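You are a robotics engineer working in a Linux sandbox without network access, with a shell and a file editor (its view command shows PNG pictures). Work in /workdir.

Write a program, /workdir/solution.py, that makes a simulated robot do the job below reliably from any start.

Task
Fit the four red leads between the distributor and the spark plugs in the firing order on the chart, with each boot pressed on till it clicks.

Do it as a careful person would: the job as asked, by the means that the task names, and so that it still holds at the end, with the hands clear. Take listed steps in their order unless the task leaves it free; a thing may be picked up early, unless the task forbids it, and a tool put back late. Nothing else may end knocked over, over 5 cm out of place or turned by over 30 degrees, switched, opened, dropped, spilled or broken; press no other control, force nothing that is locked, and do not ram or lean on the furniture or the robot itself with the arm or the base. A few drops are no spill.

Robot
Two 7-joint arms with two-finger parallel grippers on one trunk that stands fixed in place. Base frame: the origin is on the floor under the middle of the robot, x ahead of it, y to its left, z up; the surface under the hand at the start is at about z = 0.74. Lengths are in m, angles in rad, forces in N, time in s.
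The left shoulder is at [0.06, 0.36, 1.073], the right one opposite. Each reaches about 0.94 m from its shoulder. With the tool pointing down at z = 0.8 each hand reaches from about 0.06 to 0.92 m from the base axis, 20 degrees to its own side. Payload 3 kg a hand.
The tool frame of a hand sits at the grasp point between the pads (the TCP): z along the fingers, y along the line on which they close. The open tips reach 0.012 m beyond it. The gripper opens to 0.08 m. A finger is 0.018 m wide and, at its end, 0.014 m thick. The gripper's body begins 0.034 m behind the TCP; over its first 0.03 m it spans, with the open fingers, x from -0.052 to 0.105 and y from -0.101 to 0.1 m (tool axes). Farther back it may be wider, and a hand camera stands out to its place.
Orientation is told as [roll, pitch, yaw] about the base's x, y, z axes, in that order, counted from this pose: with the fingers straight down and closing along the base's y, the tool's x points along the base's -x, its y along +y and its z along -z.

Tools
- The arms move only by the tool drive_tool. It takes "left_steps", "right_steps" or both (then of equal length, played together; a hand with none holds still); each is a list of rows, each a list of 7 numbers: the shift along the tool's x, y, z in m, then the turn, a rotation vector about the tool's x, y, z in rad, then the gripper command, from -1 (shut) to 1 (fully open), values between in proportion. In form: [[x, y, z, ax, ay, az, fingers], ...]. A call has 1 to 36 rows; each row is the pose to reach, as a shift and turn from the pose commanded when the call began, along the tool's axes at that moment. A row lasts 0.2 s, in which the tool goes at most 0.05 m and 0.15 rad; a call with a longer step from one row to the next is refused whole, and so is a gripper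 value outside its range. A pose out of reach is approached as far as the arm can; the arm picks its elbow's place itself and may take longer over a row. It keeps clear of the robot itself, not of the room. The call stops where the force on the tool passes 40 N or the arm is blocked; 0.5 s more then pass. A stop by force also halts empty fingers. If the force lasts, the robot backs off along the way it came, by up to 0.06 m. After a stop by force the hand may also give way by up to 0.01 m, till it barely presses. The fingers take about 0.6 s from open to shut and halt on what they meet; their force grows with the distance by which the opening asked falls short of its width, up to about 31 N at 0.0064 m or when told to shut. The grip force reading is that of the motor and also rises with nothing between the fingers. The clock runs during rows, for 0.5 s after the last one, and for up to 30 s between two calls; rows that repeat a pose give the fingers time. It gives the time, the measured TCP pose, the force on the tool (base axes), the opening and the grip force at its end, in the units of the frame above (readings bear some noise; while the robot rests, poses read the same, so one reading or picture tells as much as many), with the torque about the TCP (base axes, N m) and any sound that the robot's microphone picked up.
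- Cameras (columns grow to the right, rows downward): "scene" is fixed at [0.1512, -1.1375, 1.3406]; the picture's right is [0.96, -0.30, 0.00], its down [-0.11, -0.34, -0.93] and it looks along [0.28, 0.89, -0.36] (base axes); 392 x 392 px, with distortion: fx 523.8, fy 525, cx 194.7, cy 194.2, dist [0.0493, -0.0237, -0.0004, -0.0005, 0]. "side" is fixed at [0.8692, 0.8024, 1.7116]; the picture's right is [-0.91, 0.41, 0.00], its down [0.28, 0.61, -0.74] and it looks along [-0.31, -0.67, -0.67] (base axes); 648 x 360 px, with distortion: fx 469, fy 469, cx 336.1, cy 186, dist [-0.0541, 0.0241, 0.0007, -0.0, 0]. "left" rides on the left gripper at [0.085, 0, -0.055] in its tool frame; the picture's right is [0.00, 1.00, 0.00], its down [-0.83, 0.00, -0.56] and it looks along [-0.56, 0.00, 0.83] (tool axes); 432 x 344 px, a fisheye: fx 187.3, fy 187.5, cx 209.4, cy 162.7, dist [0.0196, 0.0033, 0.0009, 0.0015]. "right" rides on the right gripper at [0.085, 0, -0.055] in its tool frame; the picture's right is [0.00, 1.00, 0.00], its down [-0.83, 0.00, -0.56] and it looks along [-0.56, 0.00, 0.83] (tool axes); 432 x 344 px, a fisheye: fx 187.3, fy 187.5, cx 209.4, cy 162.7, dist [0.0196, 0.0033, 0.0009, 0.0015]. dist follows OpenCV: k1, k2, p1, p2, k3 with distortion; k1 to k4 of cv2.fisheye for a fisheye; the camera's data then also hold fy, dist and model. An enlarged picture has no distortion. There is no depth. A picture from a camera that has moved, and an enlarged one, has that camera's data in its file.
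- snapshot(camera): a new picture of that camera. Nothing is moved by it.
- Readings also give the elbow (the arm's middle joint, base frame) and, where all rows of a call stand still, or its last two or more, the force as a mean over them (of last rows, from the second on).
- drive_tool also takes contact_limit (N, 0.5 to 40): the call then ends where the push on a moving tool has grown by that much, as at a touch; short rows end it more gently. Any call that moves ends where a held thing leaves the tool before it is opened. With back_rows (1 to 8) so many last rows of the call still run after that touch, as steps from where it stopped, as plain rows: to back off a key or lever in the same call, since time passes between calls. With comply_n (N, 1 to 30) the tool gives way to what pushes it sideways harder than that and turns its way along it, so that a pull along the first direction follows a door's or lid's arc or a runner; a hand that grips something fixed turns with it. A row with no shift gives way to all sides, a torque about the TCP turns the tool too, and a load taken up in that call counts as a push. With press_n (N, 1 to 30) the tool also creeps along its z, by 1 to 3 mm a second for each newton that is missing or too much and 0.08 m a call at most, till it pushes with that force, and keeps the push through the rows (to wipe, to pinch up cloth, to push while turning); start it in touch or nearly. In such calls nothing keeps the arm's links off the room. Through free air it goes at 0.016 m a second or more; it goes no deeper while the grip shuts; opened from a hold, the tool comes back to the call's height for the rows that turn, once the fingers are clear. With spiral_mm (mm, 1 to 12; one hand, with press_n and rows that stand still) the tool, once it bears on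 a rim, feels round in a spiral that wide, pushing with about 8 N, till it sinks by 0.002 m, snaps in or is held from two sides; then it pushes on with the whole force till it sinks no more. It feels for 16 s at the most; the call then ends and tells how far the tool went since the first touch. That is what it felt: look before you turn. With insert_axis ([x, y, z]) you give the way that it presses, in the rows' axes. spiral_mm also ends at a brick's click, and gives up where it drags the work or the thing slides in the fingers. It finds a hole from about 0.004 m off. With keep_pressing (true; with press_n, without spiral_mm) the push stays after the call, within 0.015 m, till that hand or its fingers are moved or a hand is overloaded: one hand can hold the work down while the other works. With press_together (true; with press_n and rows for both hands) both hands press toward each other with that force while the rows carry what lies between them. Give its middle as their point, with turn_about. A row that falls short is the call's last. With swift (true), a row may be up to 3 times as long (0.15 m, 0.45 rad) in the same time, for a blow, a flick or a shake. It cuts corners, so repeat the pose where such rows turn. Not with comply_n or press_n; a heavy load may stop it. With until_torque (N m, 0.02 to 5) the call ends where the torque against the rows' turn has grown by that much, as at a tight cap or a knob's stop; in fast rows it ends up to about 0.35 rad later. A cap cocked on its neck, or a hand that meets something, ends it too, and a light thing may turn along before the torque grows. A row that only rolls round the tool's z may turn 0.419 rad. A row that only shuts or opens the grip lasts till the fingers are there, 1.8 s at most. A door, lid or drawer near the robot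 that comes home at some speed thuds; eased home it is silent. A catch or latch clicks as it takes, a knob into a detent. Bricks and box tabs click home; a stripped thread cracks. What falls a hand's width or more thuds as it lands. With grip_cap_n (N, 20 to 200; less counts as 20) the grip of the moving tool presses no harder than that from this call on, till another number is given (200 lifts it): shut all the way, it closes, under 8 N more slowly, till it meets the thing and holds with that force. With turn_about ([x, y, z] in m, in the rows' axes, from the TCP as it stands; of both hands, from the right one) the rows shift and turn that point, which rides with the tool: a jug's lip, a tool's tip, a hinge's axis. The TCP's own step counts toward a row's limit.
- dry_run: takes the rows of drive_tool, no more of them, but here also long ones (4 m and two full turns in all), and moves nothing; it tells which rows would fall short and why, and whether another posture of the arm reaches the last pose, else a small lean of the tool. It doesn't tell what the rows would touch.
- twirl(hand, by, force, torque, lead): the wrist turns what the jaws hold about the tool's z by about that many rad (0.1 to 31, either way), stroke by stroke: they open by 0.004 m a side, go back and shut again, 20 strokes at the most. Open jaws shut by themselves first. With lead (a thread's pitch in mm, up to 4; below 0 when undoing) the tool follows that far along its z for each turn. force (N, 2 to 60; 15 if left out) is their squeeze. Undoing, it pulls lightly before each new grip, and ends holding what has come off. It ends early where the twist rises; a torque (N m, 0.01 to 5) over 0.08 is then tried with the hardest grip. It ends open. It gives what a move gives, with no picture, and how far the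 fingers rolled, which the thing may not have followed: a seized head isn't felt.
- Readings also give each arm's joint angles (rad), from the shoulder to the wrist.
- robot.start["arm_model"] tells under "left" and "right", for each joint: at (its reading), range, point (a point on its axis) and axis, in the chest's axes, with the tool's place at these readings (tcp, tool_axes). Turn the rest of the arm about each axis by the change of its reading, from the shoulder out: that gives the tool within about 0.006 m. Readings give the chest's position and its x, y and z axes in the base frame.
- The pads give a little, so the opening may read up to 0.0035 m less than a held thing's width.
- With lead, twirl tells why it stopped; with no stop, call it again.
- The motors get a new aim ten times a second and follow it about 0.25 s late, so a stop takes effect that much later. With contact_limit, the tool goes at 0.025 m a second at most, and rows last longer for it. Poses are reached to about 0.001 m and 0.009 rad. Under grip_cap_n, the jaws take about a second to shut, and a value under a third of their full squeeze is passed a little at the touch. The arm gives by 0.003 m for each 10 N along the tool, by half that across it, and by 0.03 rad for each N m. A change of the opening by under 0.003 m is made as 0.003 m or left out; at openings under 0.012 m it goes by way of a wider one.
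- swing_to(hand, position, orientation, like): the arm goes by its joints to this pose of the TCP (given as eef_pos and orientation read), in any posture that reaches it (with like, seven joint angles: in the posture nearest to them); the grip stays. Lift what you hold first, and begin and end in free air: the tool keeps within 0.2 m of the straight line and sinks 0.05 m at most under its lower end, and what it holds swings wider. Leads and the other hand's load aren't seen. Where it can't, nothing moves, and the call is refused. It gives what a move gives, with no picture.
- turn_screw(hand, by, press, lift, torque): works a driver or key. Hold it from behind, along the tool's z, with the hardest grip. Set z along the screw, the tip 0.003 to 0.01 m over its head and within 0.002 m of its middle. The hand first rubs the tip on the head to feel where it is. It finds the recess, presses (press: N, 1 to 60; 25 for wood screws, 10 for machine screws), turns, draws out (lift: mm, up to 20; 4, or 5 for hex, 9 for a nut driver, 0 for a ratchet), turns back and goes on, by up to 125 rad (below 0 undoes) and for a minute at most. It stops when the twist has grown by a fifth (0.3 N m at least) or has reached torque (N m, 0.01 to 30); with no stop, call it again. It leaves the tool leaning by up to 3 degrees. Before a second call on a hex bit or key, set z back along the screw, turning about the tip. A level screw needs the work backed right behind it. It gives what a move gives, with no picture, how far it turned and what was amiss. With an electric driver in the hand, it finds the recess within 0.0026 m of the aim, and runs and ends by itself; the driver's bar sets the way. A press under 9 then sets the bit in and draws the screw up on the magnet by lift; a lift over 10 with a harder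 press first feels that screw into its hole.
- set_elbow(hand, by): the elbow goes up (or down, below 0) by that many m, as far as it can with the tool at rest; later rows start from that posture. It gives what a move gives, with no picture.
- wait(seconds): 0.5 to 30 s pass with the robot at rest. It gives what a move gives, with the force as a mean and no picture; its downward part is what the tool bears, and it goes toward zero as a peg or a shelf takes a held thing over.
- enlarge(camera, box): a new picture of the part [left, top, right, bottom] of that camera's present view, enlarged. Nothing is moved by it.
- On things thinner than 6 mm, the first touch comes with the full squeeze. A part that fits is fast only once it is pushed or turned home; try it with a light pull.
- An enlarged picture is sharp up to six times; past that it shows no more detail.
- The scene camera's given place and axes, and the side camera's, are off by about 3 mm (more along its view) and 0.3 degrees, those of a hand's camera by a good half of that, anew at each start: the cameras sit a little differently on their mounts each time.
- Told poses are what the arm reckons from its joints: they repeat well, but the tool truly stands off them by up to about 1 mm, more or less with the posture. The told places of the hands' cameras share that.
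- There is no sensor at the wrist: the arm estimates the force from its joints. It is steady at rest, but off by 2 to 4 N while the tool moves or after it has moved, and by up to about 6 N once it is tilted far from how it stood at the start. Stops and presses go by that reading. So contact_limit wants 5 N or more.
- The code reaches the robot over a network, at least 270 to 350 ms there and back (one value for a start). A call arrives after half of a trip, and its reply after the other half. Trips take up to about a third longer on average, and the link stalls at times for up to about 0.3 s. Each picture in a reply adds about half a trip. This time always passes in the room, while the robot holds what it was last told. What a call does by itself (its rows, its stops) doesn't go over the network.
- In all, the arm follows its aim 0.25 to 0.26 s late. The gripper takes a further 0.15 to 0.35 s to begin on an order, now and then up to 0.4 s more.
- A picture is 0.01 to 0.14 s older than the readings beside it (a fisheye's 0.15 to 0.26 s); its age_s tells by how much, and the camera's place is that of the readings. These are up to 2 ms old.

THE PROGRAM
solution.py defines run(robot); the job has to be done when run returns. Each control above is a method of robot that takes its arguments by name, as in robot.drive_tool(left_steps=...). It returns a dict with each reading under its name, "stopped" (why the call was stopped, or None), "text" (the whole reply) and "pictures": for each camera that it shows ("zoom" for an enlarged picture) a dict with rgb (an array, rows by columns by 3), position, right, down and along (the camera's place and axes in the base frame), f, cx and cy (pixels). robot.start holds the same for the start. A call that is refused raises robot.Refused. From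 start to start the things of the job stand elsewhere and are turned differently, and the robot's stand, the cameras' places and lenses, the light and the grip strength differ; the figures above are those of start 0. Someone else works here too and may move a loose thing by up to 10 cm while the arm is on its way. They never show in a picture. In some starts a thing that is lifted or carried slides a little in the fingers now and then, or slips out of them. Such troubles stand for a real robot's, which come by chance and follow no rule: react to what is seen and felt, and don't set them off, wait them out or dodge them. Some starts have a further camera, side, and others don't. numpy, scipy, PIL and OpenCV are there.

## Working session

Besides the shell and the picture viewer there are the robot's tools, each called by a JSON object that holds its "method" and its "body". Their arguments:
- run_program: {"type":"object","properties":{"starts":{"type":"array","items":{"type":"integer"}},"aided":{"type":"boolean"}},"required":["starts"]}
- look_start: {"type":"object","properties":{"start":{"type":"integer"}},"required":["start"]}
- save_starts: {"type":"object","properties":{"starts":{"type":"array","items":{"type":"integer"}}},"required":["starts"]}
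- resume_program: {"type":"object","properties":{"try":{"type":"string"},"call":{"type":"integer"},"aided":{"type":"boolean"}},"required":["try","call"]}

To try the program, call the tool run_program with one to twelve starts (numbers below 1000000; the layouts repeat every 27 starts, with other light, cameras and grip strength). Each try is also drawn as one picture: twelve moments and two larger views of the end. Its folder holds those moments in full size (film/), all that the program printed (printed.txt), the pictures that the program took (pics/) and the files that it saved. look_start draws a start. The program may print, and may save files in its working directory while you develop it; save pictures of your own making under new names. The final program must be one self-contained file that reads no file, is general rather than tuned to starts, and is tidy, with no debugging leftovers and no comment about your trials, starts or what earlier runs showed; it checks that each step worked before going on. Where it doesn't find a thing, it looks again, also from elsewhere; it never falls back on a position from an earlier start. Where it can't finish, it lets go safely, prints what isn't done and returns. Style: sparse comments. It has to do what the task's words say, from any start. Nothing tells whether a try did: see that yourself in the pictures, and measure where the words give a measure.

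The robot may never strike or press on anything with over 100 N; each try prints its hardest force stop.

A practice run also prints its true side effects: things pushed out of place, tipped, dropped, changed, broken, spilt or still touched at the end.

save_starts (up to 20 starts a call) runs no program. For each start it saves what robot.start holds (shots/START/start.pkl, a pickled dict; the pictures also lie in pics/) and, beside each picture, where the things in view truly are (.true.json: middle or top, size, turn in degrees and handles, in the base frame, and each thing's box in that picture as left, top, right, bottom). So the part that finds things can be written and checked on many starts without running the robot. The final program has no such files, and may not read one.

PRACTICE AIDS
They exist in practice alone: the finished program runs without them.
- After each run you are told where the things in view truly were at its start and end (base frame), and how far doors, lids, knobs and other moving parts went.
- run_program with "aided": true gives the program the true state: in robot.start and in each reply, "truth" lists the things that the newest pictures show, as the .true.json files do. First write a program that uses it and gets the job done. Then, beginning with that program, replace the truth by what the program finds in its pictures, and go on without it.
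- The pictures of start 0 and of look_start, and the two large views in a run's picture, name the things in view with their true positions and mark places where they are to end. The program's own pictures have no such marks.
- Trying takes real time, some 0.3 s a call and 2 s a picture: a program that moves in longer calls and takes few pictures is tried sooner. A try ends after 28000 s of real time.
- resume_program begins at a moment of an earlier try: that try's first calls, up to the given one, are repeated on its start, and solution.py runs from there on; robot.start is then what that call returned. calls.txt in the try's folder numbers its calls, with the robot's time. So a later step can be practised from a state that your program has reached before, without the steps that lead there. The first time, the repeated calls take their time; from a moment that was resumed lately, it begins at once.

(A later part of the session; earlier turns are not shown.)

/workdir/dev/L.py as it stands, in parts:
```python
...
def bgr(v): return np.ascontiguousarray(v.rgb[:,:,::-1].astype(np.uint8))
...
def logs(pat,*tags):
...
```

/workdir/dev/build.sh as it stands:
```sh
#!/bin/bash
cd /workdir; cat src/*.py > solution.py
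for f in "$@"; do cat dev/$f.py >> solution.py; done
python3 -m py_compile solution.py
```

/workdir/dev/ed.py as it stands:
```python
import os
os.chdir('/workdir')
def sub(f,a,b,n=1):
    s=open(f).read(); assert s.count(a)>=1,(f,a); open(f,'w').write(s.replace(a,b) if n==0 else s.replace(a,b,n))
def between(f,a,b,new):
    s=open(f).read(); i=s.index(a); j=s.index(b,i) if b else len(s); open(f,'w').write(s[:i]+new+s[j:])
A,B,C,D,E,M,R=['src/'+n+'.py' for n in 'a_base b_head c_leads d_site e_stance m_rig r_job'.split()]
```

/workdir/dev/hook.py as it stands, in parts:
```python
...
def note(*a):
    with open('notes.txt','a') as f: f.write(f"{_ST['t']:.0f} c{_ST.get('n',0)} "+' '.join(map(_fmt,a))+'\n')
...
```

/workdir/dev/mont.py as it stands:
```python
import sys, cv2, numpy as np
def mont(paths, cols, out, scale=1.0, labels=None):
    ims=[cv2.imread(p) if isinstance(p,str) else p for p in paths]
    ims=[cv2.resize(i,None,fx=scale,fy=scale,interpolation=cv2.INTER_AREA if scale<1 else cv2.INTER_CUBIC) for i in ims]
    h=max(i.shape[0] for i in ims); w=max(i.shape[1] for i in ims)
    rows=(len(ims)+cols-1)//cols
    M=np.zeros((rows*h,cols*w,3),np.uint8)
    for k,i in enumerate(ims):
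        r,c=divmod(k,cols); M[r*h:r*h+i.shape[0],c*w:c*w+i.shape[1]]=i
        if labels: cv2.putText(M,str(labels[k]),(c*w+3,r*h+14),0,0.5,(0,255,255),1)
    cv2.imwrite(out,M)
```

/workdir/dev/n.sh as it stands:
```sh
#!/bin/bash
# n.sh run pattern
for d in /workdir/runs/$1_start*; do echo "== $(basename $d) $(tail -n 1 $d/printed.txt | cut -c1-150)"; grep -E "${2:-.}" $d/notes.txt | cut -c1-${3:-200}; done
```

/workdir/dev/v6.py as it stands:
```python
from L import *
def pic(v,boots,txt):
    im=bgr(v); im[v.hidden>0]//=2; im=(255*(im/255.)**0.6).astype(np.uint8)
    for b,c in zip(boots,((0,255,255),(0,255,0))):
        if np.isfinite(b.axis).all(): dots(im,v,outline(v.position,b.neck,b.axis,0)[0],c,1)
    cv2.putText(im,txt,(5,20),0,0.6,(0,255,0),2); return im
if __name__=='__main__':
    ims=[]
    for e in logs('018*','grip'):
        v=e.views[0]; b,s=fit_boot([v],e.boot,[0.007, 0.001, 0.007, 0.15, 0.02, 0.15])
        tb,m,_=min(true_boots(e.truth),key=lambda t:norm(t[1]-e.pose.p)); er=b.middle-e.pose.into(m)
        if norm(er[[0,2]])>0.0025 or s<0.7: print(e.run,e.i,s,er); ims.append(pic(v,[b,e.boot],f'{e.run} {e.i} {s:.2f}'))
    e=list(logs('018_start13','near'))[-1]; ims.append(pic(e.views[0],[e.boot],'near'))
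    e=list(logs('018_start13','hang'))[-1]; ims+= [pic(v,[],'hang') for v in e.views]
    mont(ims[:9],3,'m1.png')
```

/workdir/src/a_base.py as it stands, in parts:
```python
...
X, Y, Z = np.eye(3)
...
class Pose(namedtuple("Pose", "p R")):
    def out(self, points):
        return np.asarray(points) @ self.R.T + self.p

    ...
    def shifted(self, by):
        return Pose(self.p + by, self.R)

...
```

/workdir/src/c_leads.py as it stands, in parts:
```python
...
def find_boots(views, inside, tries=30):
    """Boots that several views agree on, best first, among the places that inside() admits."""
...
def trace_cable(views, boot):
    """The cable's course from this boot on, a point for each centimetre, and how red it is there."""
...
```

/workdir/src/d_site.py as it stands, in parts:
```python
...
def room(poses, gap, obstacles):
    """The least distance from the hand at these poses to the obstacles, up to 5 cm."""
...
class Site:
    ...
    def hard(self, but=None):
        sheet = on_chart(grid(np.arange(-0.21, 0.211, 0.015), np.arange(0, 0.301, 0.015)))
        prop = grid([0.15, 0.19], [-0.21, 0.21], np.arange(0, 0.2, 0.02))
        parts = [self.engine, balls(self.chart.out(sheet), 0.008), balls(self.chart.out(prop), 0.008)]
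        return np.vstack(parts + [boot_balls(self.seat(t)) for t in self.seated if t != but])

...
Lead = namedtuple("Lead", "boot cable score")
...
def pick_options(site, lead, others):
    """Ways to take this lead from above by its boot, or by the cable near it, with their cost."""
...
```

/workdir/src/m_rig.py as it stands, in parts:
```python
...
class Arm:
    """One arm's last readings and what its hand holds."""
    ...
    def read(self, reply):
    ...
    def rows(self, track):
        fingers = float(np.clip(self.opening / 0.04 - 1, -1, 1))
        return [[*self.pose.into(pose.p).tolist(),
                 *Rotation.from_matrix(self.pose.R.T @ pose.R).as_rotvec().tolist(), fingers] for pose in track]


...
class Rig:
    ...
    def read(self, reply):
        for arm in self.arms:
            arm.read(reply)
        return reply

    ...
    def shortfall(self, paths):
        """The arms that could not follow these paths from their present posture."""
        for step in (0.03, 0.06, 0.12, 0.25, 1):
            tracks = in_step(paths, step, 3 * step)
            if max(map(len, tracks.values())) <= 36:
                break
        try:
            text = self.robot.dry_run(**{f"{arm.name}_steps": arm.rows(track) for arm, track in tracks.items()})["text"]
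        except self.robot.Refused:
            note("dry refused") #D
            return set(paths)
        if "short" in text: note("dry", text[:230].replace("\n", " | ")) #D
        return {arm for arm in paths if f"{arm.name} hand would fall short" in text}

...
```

```bash
cd /workdir; dev/n.sh 022 '!!|TROUBLE|dry|relaxed.* [1-9]' 250 | head -60
```

```text
== 022_start0 
204 c126 dry left hand would fall short: row 8, 9, 10, 11, 12, 13, 14, 15, 16, 17, 18, 19, 20, 21, 22, 23, 24, 25, 26, 27, 28, 29, 30, 31, 32, 33 (row 8: the arm is stretched; short by 0.021 m and 0.087 rad; no clear posture reaches the last p
204 c127 dry left hand would fall short: row 9, 10, 11, 12, 13, 14, 15, 16, 17, 18, 19, 20, 21, 22, 23, 24, 25, 26, 27, 28, 29, 30, 31, 32, 33, 34 (row 9: the arm is stretched; short by 0.038 m and 0.175 rad; no clear posture reaches the last 
204 c128 dry left hand would fall short: row 8, 9, 10, 11, 12, 13, 14, 15, 16, 17, 18, 19, 20, 21, 22, 23, 24, 25, 26, 27, 28, 29, 30, 31, 32, 33 (row 8: the arm is stretched; short by 0.011 m and 0.035 rad; no clear posture reaches the last p
296 c180 dry left hand would fall short: row 1, 2, 3, 4, 5, 6, 7, 8, 9, 10, 11, 12, 13, 14, 15, 16, 17, 18, 19, 20, 21, 22, 23, 24 (row 1: the arm would meet the other arm; short by 0.007 m and 0.105 rad; no clear posture reaches the last pose
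296 c181 dry left hand would fall short: row 4, 5, 6, 7, 8, 9, 10, 11, 12, 13, 14, 15, 16, 17, 18, 19, 20, 21, 22, 23, 24 (row 4: joint 5 at its end (1 is at the shoulder); short by 0.023 m and 0.314 rad; no clear posture reaches the last pose
296 c182 dry left hand would fall short: row 1, 2, 3, 4, 5, 6, 7, 8, 9, 10, 11, 12, 13, 14, 15, 16, 17, 18, 19, 20, 21, 22, 23, 24 (row 1: the arm would meet the other arm; short by 0.006 m and 0.105 rad; no clear posture reaches the last pose
616 c362 dry left hand would fall short: row 13, 14, 15, 16, 17, 18, 19, 20, 21 (row 13: the arm is stretched; short by 0.003 m and 0.017 rad; no clear posture reaches the last pose from here; it does with the tool turned by [0.052, -0.524, -0
== 022_start1 
182 c114 dry left hand would fall short: row 8, 9, 10, 11, 12, 13, 14, 15, 16, 17, 18, 19, 20, 21, 22, 23, 24, 25, 26, 27, 28, 29, 30, 31, 32, 33 (row 8: the arm is stretched; short by 0.018 m and 0.07 rad; no clear posture reaches the last po
182 c115 dry left hand would fall short: row 9, 10, 11, 12, 13, 14, 15, 16, 17, 18, 19, 20, 21, 22, 23, 24, 25, 26, 27, 28, 29, 30, 31, 32, 33, 34 (row 9: the arm is stretched; short by 0.036 m and 0.157 rad; no clear posture reaches the last 
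182 c116 dry left hand would fall short: row 8, 9, 10, 11, 12, 13, 14, 15, 16, 17, 18, 19, 20, 21, 22, 23, 24, 25, 26, 27, 28, 29, 30, 31, 32, 33 (row 8: the arm is stretched; short by 0.008 m and 0.035 rad; no clear posture reaches the last p
275 c168 dry left hand would fall short: row 4, 5, 6, 7, 8, 9, 10, 11, 12, 13, 14, 15, 16, 17, 18, 19, 20, 21, 22, 23, 24 (row 4: the arm is stretched; short by 0.005 m and 0.105 rad; no clear posture reaches the last pose from here; it does w
275 c169 dry left hand would fall short: row 3, 4, 5, 6, 7, 8, 9, 10, 11, 12, 13, 14, 15, 16, 17, 18, 19, 20, 21, 22, 23 (row 3: the arm would meet the other arm; short by 0.007 m and 0.244 rad; no clear posture reaches the last pose from here
275 c170 dry left hand would fall short: row 3, 4, 5, 6, 7, 8, 9, 10, 11, 12, 13, 14, 15, 16, 17, 18, 19, 20, 21, 22, 23, 24 (row 3: the arm would meet the other arm; short by 0.002 m and 0.07 rad; no clear posture reaches the last pose from h
== 022_start13 
181 c111 dry left hand would fall short: row 8, 9, 10, 11, 12, 13, 14, 15, 16, 17, 18, 19, 20, 21, 22, 23, 24, 25, 26, 27, 28, 29, 30, 31, 32, 33 (row 8: the arm is stretched; short by 0.021 m and 0.087 rad; no clear posture reaches the last p
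181 c112 dry left hand would fall short: row 9, 10, 11, 12, 13, 14, 15, 16, 17, 18, 19, 20, 21, 22, 23, 24, 25, 26, 27, 28, 29, 30, 31, 32, 33, 34 (row 9: the arm is stretched; short by 0.039 m and 0.175 rad; no clear posture reaches the last 
181 c113 dry left hand would fall short: row 8, 9, 10, 11, 12, 13, 14, 15, 16, 17, 18, 19, 20, 21, 22, 23, 24, 25, 26, 27, 28, 29, 30, 31, 32, 33 (row 8: the arm is stretched; short by 0.011 m and 0.035 rad; no clear posture reaches the last p
273 c165 dry left hand would fall short: row 3, 4, 5, 6, 7, 8, 9, 10, 11, 12, 13, 14, 15, 16, 17, 18, 19, 20, 21, 22, 23, 24 (row 3: the arm would meet the other arm; short by 0.006 m and 0.192 rad; no clear posture reaches the last pose from 
273 c166 dry left hand would fall short: row 3, 4, 5, 6, 7, 8, 9, 10, 11, 12, 13, 14, 15, 16, 17, 18, 19, 20, 21, 22, 23 (row 3: the arm would meet the other arm; short by 0.005 m and 0.157 rad; no clear posture reaches the last pose from here
273 c167 dry left hand would fall short: row 3, 4, 5, 6, 7, 8, 9, 10, 11, 12, 13, 14, 15, 16, 17, 18, 19, 20, 21, 22, 23, 24 (row 3: the arm would meet the other arm; short by 0.005 m and 0.175 rad; no clear posture reaches the last pose from 
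== 022_start19 Trying again: the lead slipped out of the fingers
64 c38 !! stopped in row 4 (right hand): the held thing left the tool; the commanded pose is now the measured one []
64 c38 TROUBLE the lead slipped out of the fingers
122 c66 !! stopped in row 1 (right hand): the force on the tool passed its limit at 40 N (the readings are from after the stop); the commanded pose is now the measured one []
260 c144 dry left hand would fall short: row 8, 9, 10, 11, 12, 13, 14, 15, 16, 17, 18, 19, 20, 21, 22, 23, 24, 25, 26, 27, 28, 29, 30, 31, 32, 33 (row 8: the arm is stretched; short by 0.021 m and 0.087 rad; no clear posture reaches the last p
260 c145 dry left hand would fall short: row 9, 10, 11, 12, 13, 14, 15, 16, 17, 18, 19, 20, 21, 22, 23, 24, 25, 26, 27, 28, 29, 30, 31, 32, 33, 34 (row 9: the arm is stretched; short by 0.039 m and 0.175 rad; no clear posture reaches the last 
260 c146 dry left hand would fall short: row 8, 9, 10, 11, 12, 13, 14, 15, 16, 17, 18, 19, 20, 21, 22, 23, 24, 25, 26, 27, 28, 29, 30, 31, 32, 33 (row 8: the arm is stretched; short by 0.011 m and 0.035 rad; no clear posture reaches the last p
355 c197 dry left hand would fall short: row 1, 2, 4, 5, 6, 7, 8, 9, 10, 11, 12, 13, 14, 15, 16, 17, 18, 19, 20, 21, 22, 23, 24 (row 1: the arm would meet the other arm; short by 0.013 m and 0.209 rad; no clear posture reaches the last pose fr
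355 c198 dry left hand would fall short: row 1, 2, 3, 4, 5, 6, 7, 8, 9, 10, 11, 12, 13, 14, 15, 16, 17, 18, 19, 20, 21, 22, 23, 24 (row 1: the arm would meet the other arm; short by 0.013 m and 0.192 rad; no clear posture reaches the last pose
355 c199 dry left hand would fall short: row 3, 4, 5, 6, 7, 8, 9, 10, 11, 12, 13, 14, 15, 16, 17, 18, 19, 20, 21, 22, 23, 24 (row 3: the arm is stretched; short by 0.004 m and 0.052 rad; no clear posture reaches the last pose from here; it doe
471 c261 dry left hand would fall short: row 20, 21 (row 20: the arm is stretched; short by 0.014 m and 0.0 rad; another posture of the arm reaches the last pose)
471 c262 dry left hand would fall short: row 21, 22, 23, 24, 25 (row 21: the arm is stretched; short by 0.027 m and 0.0 rad; another posture of the arm reaches the last pose)
471 c263 dry left hand would fall short: row 21, 22 (row 21: the arm is stretched; short by 0.014 m and 0.0 rad; another posture of the arm reaches the last pose)
471 c264 dry left hand would fall short: row 20, 21, 22, 23, 24, 25 (row 20: the arm is stretched; short by 0.028 m and 0.0 rad; another posture of the arm reaches the last pose)
550 c305 !! stopped in row 4 (left hand): the held thing left the tool; the commanded pose is now the measured one []
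550 c305 TROUBLE the lead slipped out of the fingers
557 c308 !! stopped in row 8 (left hand): the force on the tool passed its limit at 53 N (the readings are from after the stop); the commanded pose is now the measured one []
594 c328 dry left hand would fall short: row 17, 18, 19, 20, 21, 22, 23, 24, 25, 26, 27, 28, 29, 30, 31 (row 17: the arm is stretched; short by 0.003 m and 0.035 rad; no clear posture reaches the last pose from here; it does with the tool turn
768 c428 dry left hand would fall short: row 10, 13, 14, 15, 16, 17, 18, 19, 20, 21 (row 10: the arm is stretched; short by 0.004 m and 0.035 rad; no clear posture reaches the last pose from here; it does with the tool turned by [0.052, -0.524
== 022_start2 Not done: the lead for plug 1 is not fitted.
130 c76 !! stopped in row 2 (right hand): the force on the tool passed its limit at 45 N (the readings are from after the stop); the commanded pose is now the measured one []
152 c88 !! stopped in row 2 (right hand): the force on the tool passed its limit at 53 N (the readings are from after the stop); the commanded pose is now the measured one []
200 c115 dry right hand would fall short: row 11, 12, 13, 14, 15, 17, 25, 26, 27, 28, 29, 30, 31, 32, 33 (row 11: joint 4 at its end (1 is at the shoulder); short by 0.054 m and 0.0 rad; another posture of the arm reaches the last pose)
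200 c117 dry right hand would fall short: row 10, 11, 12, 13, 14, 15, 16, 17, 18, 25, 26, 27, 28, 29, 30, 31, 32, 33 (row 10: joint 4 at its end (1 is at the shoulder); short by 0.004 m and 0.017 rad; another posture of the arm reaches the las
200 c118 dry right hand would fall short: row 10, 11, 12, 13, 14, 15, 16, 17, 18, 19, 20, 21, 22, 23, 24, 25, 26, 27, 28, 29, 30, 31, 32, 33, 34 (row 10: joint 4 at its end (1 is at the shoulder); short by 0.005 m and 0.035 rad; another postur
200 c119 dry right hand would fall short: row 11, 12, 13, 14, 15, 17, 19, 20, 21, 22, 23, 24, 25, 26, 27, 28, 29, 30, 31, 32, 33, 34 (row 11: joint 2, 4 at its end (1 is at the shoulder); short by 0.056 m and 0.0 rad; another posture of the ar
200 c120 dry right hand would fall short: row 11, 12, 13, 14, 15, 20, 21, 22, 23, 24, 25, 26, 27, 28, 29, 30, 31, 32, 33, 34 (row 11: joint 2, 4 at its end (1 is at the shoulder); short by 0.047 m and 0.0 rad; another posture of the arm reache
200 c121 dry right hand would fall short: row 11, 12, 13, 14, 20, 26, 27, 28, 29, 30, 31, 32, 33, 34, 35 (row 11: joint 2, 4 at its end (1 is at the shoulder); short by 0.036 m and 0.0 rad; another posture of the arm reaches the last pose)
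200 c122 dry right hand would fall short: row 11, 12, 13, 14, 26, 27, 28, 29, 30, 31, 32, 33, 34, 35 (row 11: joint 2, 4 at its end (1 is at the shoulder); short by 0.018 m and 0.0 rad; another posture of the arm reaches the last pose)
200 c123 dry right hand would fall short: row 12, 26, 27, 28, 29, 30, 31, 32, 33, 34, 35, 36 (row 12: joint 2, 4 at its end (1 is at the shoulder); short by 0.037 m and 0.0 rad; another posture of the arm reaches the last pose)
274 c160 dry left hand would fall short: row 16, 17, 18, 19, 20, 21, 22, 23, 24, 25, 26, 27, 28, 29, 30, 31, 32 (row 16: the arm is stretched; short by 0.007 m and 0.105 rad; no clear posture reaches the last pose from here)
292 c175 dry right hand would fall short: row 7, 8, 9, 10, 11, 13, 21, 22, 23, 24, 25, 26, 27, 28, 29 (row 7: joint 4 at its end (1 is at the shoulder); short by 0.052 m and 0.035 rad; another posture of the arm reaches the last pose)
292 c177 dry right hand would fall short: row 6, 7, 8, 9, 10, 11, 12, 13, 14, 15, 21, 22, 23, 24, 25, 26, 27, 28, 29 (row 6: joint 4 at its end (1 is at the shoulder); short by 0.003 m and 0.035 rad; another posture of the arm reaches the last
292 c178 dry right hand would fall short: row 6, 7, 8, 9, 10, 11, 12, 13, 14, 15, 16, 17, 18, 19, 20, 21 (row 6: joint 4 at its end (1 is at the shoulder); short by 0.002 m and 0.07 rad; another posture of the arm reaches the last pose)
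292 c179 dry right hand would fall short: row 7, 8, 9, 10, 11, 12, 13, 14, 15, 16, 17, 18, 19, 20, 21 (row 7: joint 4 at its end (1 is at the shoulder); short by 0.055 m and 0.052 rad; another posture of the arm reaches the last pose)
292 c180 dry right hand would fall short: row 7, 8, 9, 10, 11, 12, 13, 14, 15, 16, 17, 18, 19, 20, 21 (row 7: joint 4 at its end (1 is at the shoulder); short by 0.055 m and 0.017 rad; another posture of the arm reaches the last pose)
292 c181 dry right hand would fall short: row 7, 8, 9, 10, 11, 12, 13, 14, 15, 16, 17, 18, 19 (row 7: the arm would meet the robot's body; short by 0.047 m and 0.0 rad; another posture of the arm reaches the last pose)
292 c183 dry right hand would fall short: row 7, 8, 9, 10, 11, 12, 13, 14, 15, 16, 17, 18, 19, 20, 21, 22, 23, 24, 25, 26, 27, 28, 29, 30, 31 (row 7: joint 4 at its end (1 is at the shoulder); short by 0.027 m and 0.0 rad; another posture of t
```

```bash
cd /workdir; for k in 2 7; do echo == $k; grep -E "pick|close|TROUBLE|plan|shut|!!" runs/022_start$k/notes.txt | tail -n 34 | cut -c1-200; done
```

```text
== 2
377 c230 plan l5@-90:0.0 r1@15:0.2
397 c241 pick 4 left 0.785 0 1.51e-13 [0.28 0.24 0.75] err [0.7 0.4 -0.1] tilt 90/90
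404 c245 close 0.752 err [0.1 -0.2 -0.5] tilt 90/90
409 c247 shut left 0.0173
411 c248 !! None ['left hand out of reach, approached as far as the arm can: row 6 (row 6: joint 2, 4 at its end (1 is at the shoulder); short by 0.016 m and 0.0 rad)']
411 c248 TROUBLE an arm did not get where it was sent
416 c251 plan l5@-90:0.0 r1@15:0.2
434 c262 shut right 0.0175
464 c279 shut left 0.0175
464 c283 plan l5@-135:0.1 r1@15:0.2
542 c329 plan l4@-140:0.1 r0@-5:0.4
561 c340 pick 2 right 7.17 0.07 0 [0.55 -0.18 0.75] err [0.9 -1.6 -1.9] tilt 90/84
568 c344 close 0.998 err [-0.9 -0.6 -0.4] tilt 90/84
571 c345 TROUBLE the fingers met something on the way down
591 c358 plan l4@-140:0.1 r0@-5:0.4
611 c369 pick 3 right 1.23 0 37 [0.37 -0.16 0.97] err [-27.3 -13.4 130.7] tilt 87/2
617 c373 close 0.228 err [-26.6 -5.2 133.6] tilt 87/2
617 c373 TROUBLE the lead is no longer where it was seen
632 c385 plan l4@-140:0.1 r0@-5:0.4
655 c398 pick 4 right 9.83 0.11 0 [0.57 -0.21 0.72] err [14.5 -29.7 -32.1] tilt 83/84
662 c402 close 0.078 err [7.5 -32.1 -30.1] tilt 84/84
665 c403 TROUBLE the fingers met something on the way down
686 c416 plan l4@-140:0.1 r0@-5:0.4
706 c427 pick 2 right 10.2 0.07 0 [0.55 -0.18 0.75] err [0.9 -1.8 -1.9] tilt 90/84
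713 c431 close 0.987 err [-0.8 -0.7 -0.3] tilt 90/84
716 c432 TROUBLE the fingers met something on the way down
737 c445 plan l4@-140:0.1 r0@-5:0.4
757 c456 pick 4 right 1.97 0 2.55e-11 [0.37 -0.16 0.96] err [-30.8 -5.6 127.6] tilt 77/2
763 c460 close 0.218 err [-28.5 -9.0 118.1] tilt 77/2
763 c460 TROUBLE the lead is no longer where it was seen
779 c473 plan l4@-140:0.1 r0@-5:0.4
802 c486 pick 2 right 8.47 0.11 0 [0.55 -0.18 0.75] err [-1.1 -2.9 -2.1] tilt 90/84
809 c490 close 0.827 err [-1.0 -1.6 -0.3] tilt 90/84
812 c491 TROUBLE the fingers met something on the way down
== 7
281 c168 close 0.885 err [-1.3 -0.9 -1.2] tilt 90/89
287 c170 shut left 0.017
312 c182 shut right 0.0177
344 c198 shut left 0.0175
344 c204 plan r7@145:0.1 l3@0:1.1
431 c252 plan l5@-90:0.0 r1@15:0.2
451 c263 pick 3 right 3.9 0 1.37e-14 [0.69 -0.21 0.75] err [-1.0 0.0 -0.0] tilt 90/90
458 c267 close 0.719 err [-1.0 0.9 -0.1] tilt 90/90
463 c269 shut right 0.017
487 c281 shut left 0.0175
518 c298 shut right 0.0175
518 c301 plan l5@-90:0.1 r1@15:0.2
599 c348 plan l4@-140:0.1 r0@-5:0.4
619 c359 TROUBLE no loose lead was found that a hand can take
630 c370 plan l4@-140:0.1 r0@-5:0.4
650 c383 pick 2 right 2.68 0 -12 [0.35 0.13 0.74] err [25.4 -6.4 16.3] tilt 62/75
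658 c387 close 0.157 err [25.0 -6.4 16.7] tilt 60/75
658 c387 TROUBLE the lead is no longer where it was seen
680 c400 plan l4@-140:0.1 r0@-5:0.4
702 c412 pick 4 right 1.68 0 3.56e-15 [0.35 0.13 0.75] err [27.4 -6.9 22.0] tilt 90/75
710 c416 close 0.263 err [24.2 -10.5 21.1] tilt 90/75
710 c416 TROUBLE the lead is no longer where it was seen
732 c429 plan l4@-140:0.1 r0@-5:0.4
753 c441 pick 2 right 3.02 0 -24 [0.35 0.13 0.74] err [24.6 -7.3 13.4] tilt 70/75
760 c445 close 0.174 err [22.2 -5.7 12.0] tilt 65/75
760 c445 TROUBLE the lead is no longer where it was seen
784 c459 plan l4@-140:0.1 r0@-5:0.4
804 c478 pick 2 right 3.09 0 -6e-11 [0.35 0.13 0.74] err [26.4 -6.1 17.8] tilt 62/75
814 c482 close 0.156 err [23.4 -6.5 14.6] tilt 61/75
814 c482 TROUBLE the lead is no longer where it was seen
836 c495 plan l4@-140:0.1 r0@-5:0.4
858 c507 pick 4 right 2.19 0 -4.09e-14 [0.34 0.12 0.75] err [14.4 -21.2 22.0] tilt 90/75
867 c511 close 0.278 err [8.3 -15.5 22.2] tilt 90/75
867 c511 TROUBLE the lead is no longer where it was seen
```

```bash
cd /workdir; python3 - <<'E'
exec(open('/workdir/dev/ed.py').read())
sub(M,'''note("dry", text[:230].replace("\\n", " | ")) #D''','''note("dry", __import__("re").sub(r"would fall short: row [\\d, ]*|\\(1 is at the shoulder\\)", "", text)[:150].replace("\\n", " | ")) #D''')
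E
cd dev; rm -f m?.png; cat > v7.py <<'E'
from L import *
from v6 import pic
ims=[]
for run,idx in eval(sys.argv[1]):
    e=list(logs(run,'leads'))[idx]
    for v in e.views:
        im=bgr(v); im[v.hidden>0]//=2
        ims.append(cv2.resize(im,(320,320),interpolation=cv2.INTER_AREA))
mont(ims,6,'m1.png')
E
python3 v7.py "[('022_start2',3),('022_start7',3),('022_start7',5)]"
```

```text
(no output)
```

View /workdir/dev/m1.png

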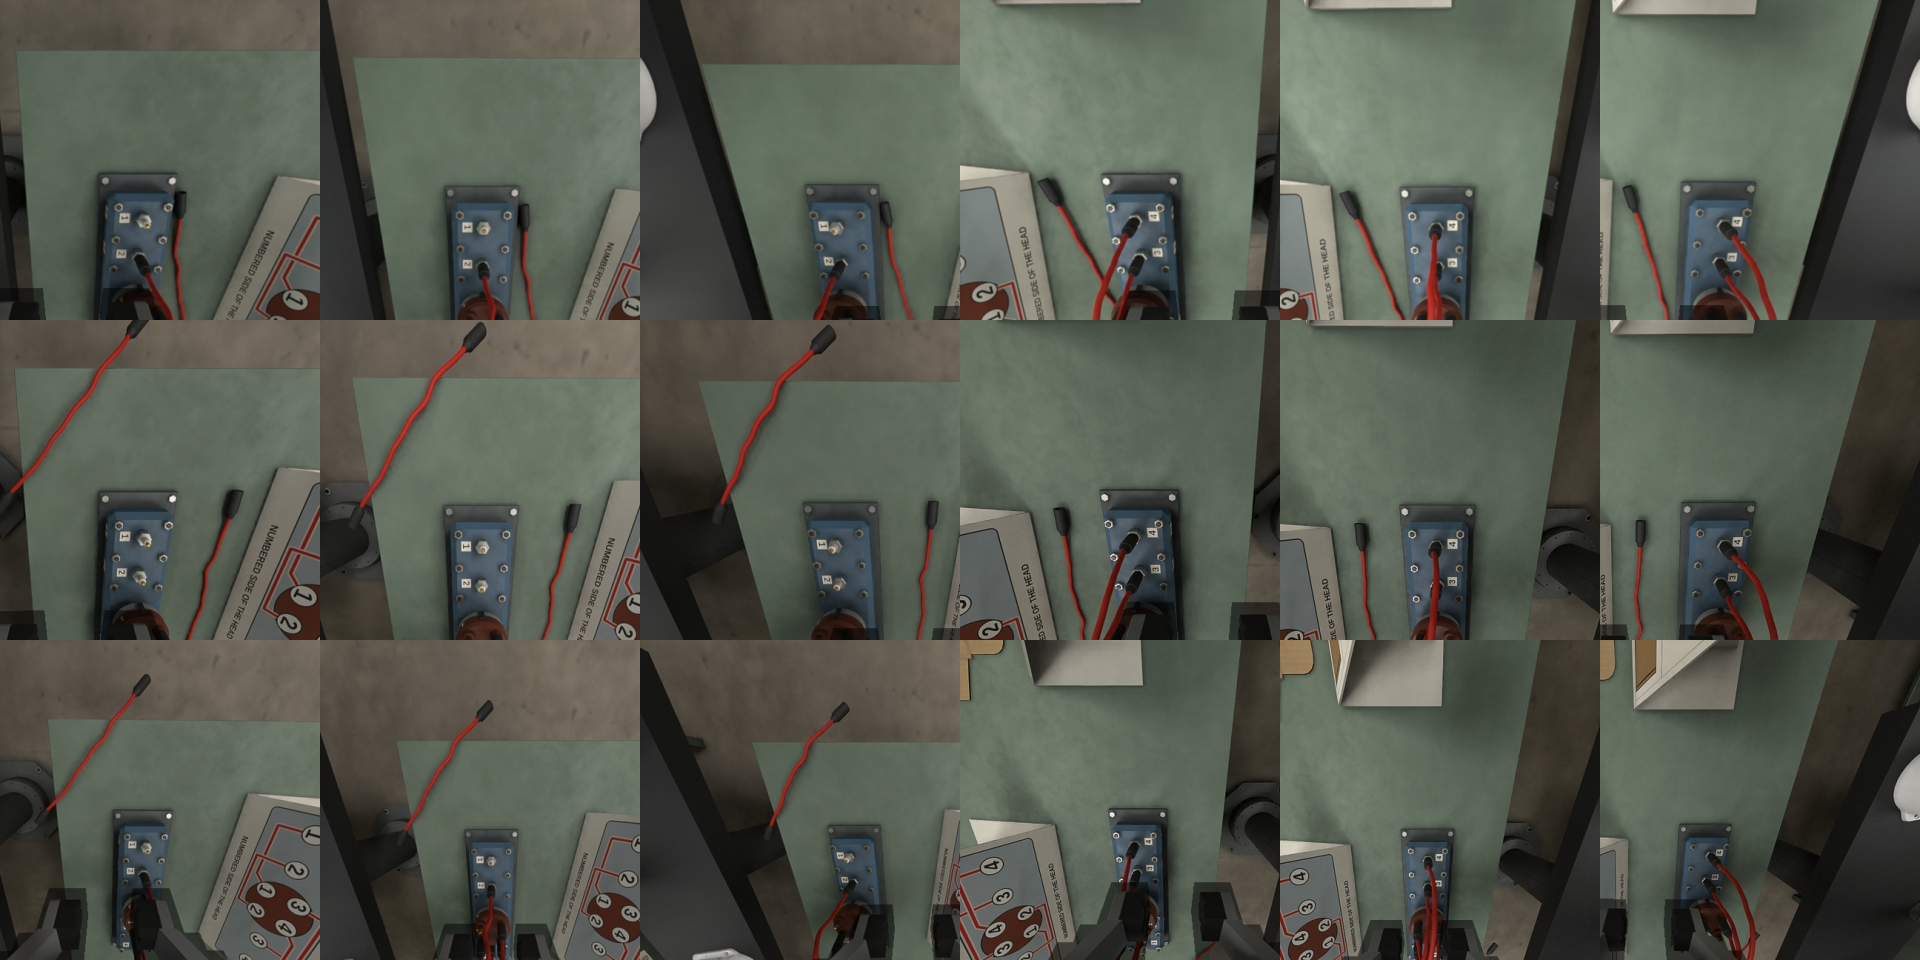

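```bash
cd /workdir; sed -n 340,348p runs/022_start2/calls.txt; grep -E " c(6[0-9]|7[0-9]|8[0-9]|9[0-9]|10[0-9]) " runs/022_start2/notes.txt | grep -E "spiral|push|grip|!!" | cut -c1-200; echo; grep -E " c(3[0-9]|4[0-9]|5[0-9]|6[0-9]|7[0-9]|8[0-9]|29[0-9]|30[0-9]|31[0-9]|32[0-9]|33[0-9]) " runs/022_start19/notes.txt | grep -v dry | cut -c1-170
```

```text
340 561.3 s dry_run
341 565.3 s drive_tool
342 565.6 s enlarge
343 567.5 s drive_tool
344 567.8 s enlarge
345 570.8 s drive_tool
346 572.7 s drive_tool
347 577.1 s drive_tool
348 578.4 s drive_tool
111 c66 grip right 0.894 fault 0.0525 err [-0.5 0.4 -0.7] tilt 46/46
111 c67 grip left 0.905 fault 0.166 err [0.7 -0.3 0.7] tilt 9/14
117 c70 grip right 0.896 fault 0.194 err [-0.7 0.7 -1.4] tilt 3/3
120 c72 grip right 0.874 fault 0.326 err [-0.4 1.0 -1.6] tilt 3/0
128 c75 spiral [-0.2 -2.5 8.5] [-1.80 -2.10 0.90] : the force on the tool passed its limit 
130 c76 !! stopped in row 2 (right hand): the force on the tool passed its limit at 45 N (the readings are from after the stop); the commanded pose is now the measured one []
130 c76 push False 7.3:-0
134 c78 grip right 0.882 fault 0.153 err [-0.3 -0.0 -1.3] tilt 4/5
136 c80 grip right 0.895 fault 0.123 err [-0.5 1.0 -0.9] tilt 1/1
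145 c83 spiral [-0.4 -2.5 6.3] [-0.30 -0.90 1.90] : it sank and bears again, or is held fro
152 c88 !! stopped in row 2 (right hand): the force on the tool passed its limit at 53 N (the readings are from after the stop); the commanded pose is now the measured one []
152 c88 push True 6.3:12 5.3:18 4.9:20 2.9:17 1.3:-0
161 c93 grip left 0.902 fault 0.0943 err [-0.1 0.2 -0.5] tilt 5/6
163 c95 grip left 0.884 fault 0.111 err [-0.1 -0.1 0.1] tilt 0/1
177 c98 spiral [-0.1 2.0 1.2] [0.60 -0.20 0.60]  it sank and bears again, or is held from
183 c103 push True 1.2:3 1.2:6 1.2:9 0.4:13 -0.6:12

50 c31 pick 8 right 0.783 0 6.37e-14 [0.65 -0.34 0.75] err [-0.7 -1.0 -0.0] tilt 90/90
57 c35 close 0.92 err [-1.0 -0.3 -0.1] tilt 90/90
63 c37 shut right 0.0171
64 c38 !! stopped in row 4 (right hand): the held thing left the tool; the commanded pose is now the measured one []
64 c38 TROUBLE the lead slipped out of the fingers
78 c46 chart [5.5 1.7 -3.1]
81 c48 plan r6@90:0.0 l2@-90:0.0
109 c59 relaxed right 0.0258
109 c60 pick 10 right 0.448 0 37 [0.64 -0.34 0.75] err [-0.3 -0.7 -0.0] tilt 90/90
117 c64 close 0.943 err [-0.8 0.0 0.1] tilt 90/90
122 c66 !! stopped in row 1 (right hand): the force on the tool passed its limit at 40 N (the readings are from after the stop); the commanded pose is now the measured on
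122 c66 shut right 0.0175
139 c74 hang 2 1 off [-5.8 0.7 3.0] 17.3 err [-1.2 -1.9 -1.1] tilt 17/16
142 c76 near 0.933 err [-1.2 -1.4 -0.6] tilt 15/16
147 c78 shut left 0.0179
156 c83 share 1
165 c89 hang 2 1 off [5.0 2.6 0.3] 15 err [-0.2 -0.4 -0.8] tilt 15/14
532 c295 hang 2 1 off [18.6 -15.2 14.3] 19.1 err [-1.0 -1.2 -0.8] tilt 19/19
536 c297 near 0.963 err [-0.8 -1.0 -0.1] tilt 17/19
541 c299 shut left 0.0171
541 c300 grip left 0.937 fault 0.231 err [-0.1 -0.6 0.4] tilt 18/19
541 c301 grip right 0.764 fault 0.153 err [0.8 0.6 0.6] tilt 45/45
541 c302 plan l5@-90:0.0 r1@15:0.2
548 c304 grip left 0.875 fault 0.178 err [-0.1 -0.5 0.5] tilt 1/1
550 c305 !! stopped in row 4 (left hand): the held thing left the tool; the commanded pose is now the measured one []
550 c305 TROUBLE the lead slipped out of the fingers
557 c308 !! stopped in row 8 (left hand): the force on the tool passed its limit at 53 N (the readings are from after the stop); the commanded pose is now the measured on
557 c310 plan l5@-135:0.1 r1@15:0.2
564 c313 relaxed left 0.007
573 c318 hang 2 1 off [-20.6 -22.1 -30.7] 9.04 err [1.0 3.4 2.2] tilt 9/10
577 c320 near 0.933 err [-0.9 -0.7 -0.6] tilt 9/10
582 c322 shut left 0.0175
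594 c327 relaxed right 0.0228
594 c329 share 0.7
606 c336 hang 2 1 off [-22.5 26.2 11.6] 11.2 err [-1.7 -0.9 -0.5] tilt 11/12
610 c338 near 0.899 err [-0.0 0.9 -0.1] tilt 11/12
```

```bash
cd /workdir/dev; rm -f m?.png; cat > /tmp/a.py <<'E'
import sys; sys.path.insert(0,'/workdir/dev')
from L import *
e=list(logs('022_start2','leads'))[3]; site=e.site
print(site.chart.p,np.degrees(np.arctan2(site.chart.R[1,0],site.chart.R[0,0])), site.chart.out([0.1,0,0.133]))
found=find_boots(e.views[:3],site.is_open)+find_boots(e.views[3:],site.is_open)
leads=[Lead(b,trace_cable(e.views,b)[0],s) for s,b in found]
for l in leads:
    print(l.score,l.boot.middle,l.boot.axis); print(l.cable[::3])
    for g in pick_options(site,l,leads)[:5]: print('  ',round(g.cost,2),g.spent,g.pose.p,g.pose.R[:,1],g.pose.R[:,2],round(g.gap,3),round(room([g.pose],g.gap,site.hard()),4))
import glob
F=sorted(glob.glob('/workdir/runs/022_start2/film/*')); print([f.split('/')[-1] for f in F])
c=list(logs('022_start2','close'))[3]
mont([bgr(v) for v in c.views]+[cv2.imread(f) for f in F[-2:]],4,'m1.png')
E
python3 /tmp/a.py
```

```text
[ 0.6068 -0.0029  0.74  ] -7.639437268410978 [ 0.7059 -0.0162  0.873 ]
0.9161209484515626 [0.4765 0.1556 0.7491] [-0.1654  0.9862  0.0004]
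[[ 0.4804  0.1319  0.749 ]
 [ 0.4815  0.1019  0.7499]
 [ 0.4818  0.0721  0.7482]
 [ 0.488   0.0429  0.7469]
 [ 0.4992  0.0151  0.747 ]
 [ 0.5068 -0.0139  0.7466]
 [ 0.5135 -0.0432  0.747 ]
 [ 0.5211 -0.0722  0.7474]
 [ 0.5304 -0.1006  0.748 ]
 [ 0.537  -0.1298  0.7508]
 [ 0.5435 -0.1589  0.7535]]
0.8998066838346617 [ 0.5529 -0.1806  0.7491] [ 0.2864 -0.9581  0.0007]
[[ 0.5461 -0.1576  0.7491]
 [ 0.5375 -0.1288  0.749 ]
 [ 0.5289 -0.1001  0.749 ]
 [ 0.5203 -0.0714  0.749 ]
 [ 0.5117 -0.0426  0.749 ]
 [ 0.5031 -0.0139  0.7489]
 [ 0.4957  0.0151  0.7488]
 [ 0.49    0.0446  0.7482]
 [ 0.483   0.0737  0.7483]
 [ 0.4808  0.1034  0.752 ]
 [ 0.4774  0.1328  0.757 ]]
   7.17 0.07 [ 0.526  -0.0905  0.753 ] [-0.7356 -0.6774 -0.    ] [ 0.  0. -1.] 0.033 0.0
   11.16 0.15 [ 0.5031 -0.0139  0.753 ] [-0.5787 -0.8155 -0.    ] [ 0.  0. -1.] 0.042 0.0
['00_0s.png', '01_33s.png', '02_65s.png', '03_101s.png', '04_145s.png', '05_189s.png', '06_268s.png', '07_337s.png', '08_466s.png', '09_652s.png', '10_722s.png', '11_839s.png']
```

```bash
cd /workdir; cat > dev/x7.py <<'E'

def run(robot):
    s=robot.start; arm=Arm.__new__(Arm); arm.name='right'; arm.boot=None; arm.read(s); arm.opening=0
    def step(d,n=2,**k):
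        r=robot.drive_tool(right_steps=arm.rows([arm.pose.shifted(d*Z)]*n),**k); arm.read(r)
        print(r['t'],np.round(arm.pose.p*1000,1),np.round(arm.force),np.round(arm.joints,2),r['right_elbow'],(r['stopped'] or '')[:70],'snap' in r['text'])
    print(s['t'],arm.pose.p,arm.joints,s['right_elbow'])
    step(0,3,press_n=12,spiral_mm=4,insert_axis=(-Z@arm.pose.R).tolist())
    for i in range(8): step(-0.0012)
E
dev/build.sh x7; sed -n 72,77p runs/022_start2/calls.txt
```

```text
72 119.8 s enlarge
73 121.3 s drive_tool
74 122.9 s drive_tool
75 128.4 s drive_tool
76 130.0 s drive_tool
77 133.5 s drive_tool
```

{"method": "resume_program", "body": {"try": "022_start2", "call": 74, "aided": true}}

```text
start 2: the program ran to its end; ended at 140 s after 9 calls; force stops 2, the hardest at 48 N; side effects: ht boot1a is still touched; ht boot1b is still touched; picture: runs/023_start2/film.png
truly, at the start (base frame, m): red plug lead middle [0.26, 0.132, 0.744]; lead boot middle [0.253, 0.304, 0.749], turned -2.0 degrees; lead boot middle [0.268, -0.04, 0.749], turned -5.0 degrees; red plug lead middle [0.295, 0.064, 0.744]; lead boot middle [0.284, 0.236, 0.749], turned -2.0 degrees; lead boot middle [0.306, -0.107, 0.749], turned -172.0 degrees; red plug lead middle [0.547, 0.039, 0.751]; lead boot middle [0.485, 0.199, 0.749], turned 23.0 degrees; lead boot middle [0.576, -0.129, 0.75], turned -175.0 degrees; red plug lead middle [0.519, -0.12, 0.744]; lead boot middle [0.589, 0.037, 0.749], turned 23.0 degrees; lead boot middle [0.463, -0.282, 0.749], turned 163.0 degrees; firing order chart middle [0.703, -0.014, 0.873], turned -96.0 degrees; brown mailer right lid wing middle [0.722, -0.442, 0.741], turned to 0.0 degrees (shut 90.0, open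 0.0)
truly, at the end (base frame, m): red plug lead middle [0.409, -0.027, 0.974]; lead boot middle [0.423, 0.071, 0.96], turned -107.0 degrees; lead boot middle [0.4, -0.086, 0.838], turned -91.0 degrees; red plug lead middle [0.295, 0.064, 0.744]; lead boot middle [0.284, 0.236, 0.749], turned -2.0 degrees; lead boot middle [0.306, -0.107, 0.749], turned -172.0 degrees; red plug lead middle [0.547, 0.039, 0.751]; lead boot middle [0.485, 0.199, 0.749], turned 23.0 degrees; lead boot middle [0.576, -0.129, 0.75], turned -175.0 degrees; red plug lead middle [0.519, -0.12, 0.744]; lead boot middle [0.589, 0.037, 0.749], turned 23.0 degrees; lead boot middle [0.463, -0.282, 0.749], turned 163.0 degrees; firing order chart middle [0.703, -0.014, 0.873], turned -96.0 degrees
truly, parts that move: brown mailer right lid wing turns from 90 (shut) to 0 (open) degrees: 0 at the start, 0 to 0 on the way, 0 at the end
122.9 [ 0.3999 -0.0867  0.8591] [ 1.515  0.347 -1.082  2.662  1.881  1.21  -2.698] [0.1411, -0.2201, 1.3572]
128.9 [399.7 -87.7 844.7] [-2. -0. -0.] [ 1.49  0.4  -1.04  2.65  1.9   1.21 -2.7 ] [0.1439, -0.206, 1.3477] stopped in row 3 (right hand): it sank and bears again, or is held fro False
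130.1 [399.7 -87.8 844.7] [-2. -0.  4.] [ 1.49  0.4  -1.04  2.65  1.9   1.21 -2.7 ] [0.1439, -0.206, 1.3477]  False
131.3 [399.8 -87.7 844.1] [-1. -2.  5.] [ 1.5   0.39 -1.04  2.65  1.9   1.19 -2.7 ] [0.1431, -0.206, 1.3489]  False
133.0 [399.9 -88.  843.8] [-3.  2.  8.] [ 1.49  0.39 -1.04  2.65  1.91  1.19 -2.69] [0.1431, -0.206, 1.3489]  False
134.7 [400.2 -88.4 843. ] [-1. -0. -1.] [ 1.5   0.39 -1.04  2.65  1.91  1.18 -2.69] [0.1431, -0.206, 1.3489] stopped in row 2 (right hand): the force on the tool passed its limit  False
135.9 [400.2 -88.4 843. ] [-2. -2.  5.] [ 1.5   0.39 -1.04  2.65  1.91  1.18 -2.69] [0.1431, -0.206, 1.3489]  False
137.2 [400.2 -88.3 842.7] [-10.   2.  29.] [ 1.5   0.39 -1.04  2.65  1.91  1.18 -2.69] [0.143, -0.2049, 1.3492]  False
138.5 [400.  -88.8 841.7] [-1.  0.  1.] [ 1.5   0.39 -1.04  2.65  1.91  1.17 -2.69] [0.1421, -0.206, 1.3489] stopped in row 2 (right hand): the force on the tool passed its limit  False
139.7 [400.  -88.8 841.7] [-0.  1.  2.] [ 1.5   0.39 -1.04  2.65  1.91  1.17 -2.69] [0.1421, -0.206, 1.3489]  False
```

```bash
cd /workdir; rm -f dev/m?.png; ls runs/023_start2 runs/023_start2/film; python3 - <<'E'
import cv2
im=cv2.imread('runs/023_start2/film.png'); print(im.shape)
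h=im.shape[0]; cv2.imwrite('dev/m1.png',im[int(h*0.55):])
E
```

```text
runs/023_start2:
calls.txt
film
film.png
printed.txt
solution.py

runs/023_start2/film:
00_0s.png
01_10s.png
02_22s.png
03_33s.png
04_53s.png
05_65s.png
06_77s.png
07_89s.png
08_101s.png
09_113s.png
10_129s.png
11_140s.png
(1000, 1280, 3)
```

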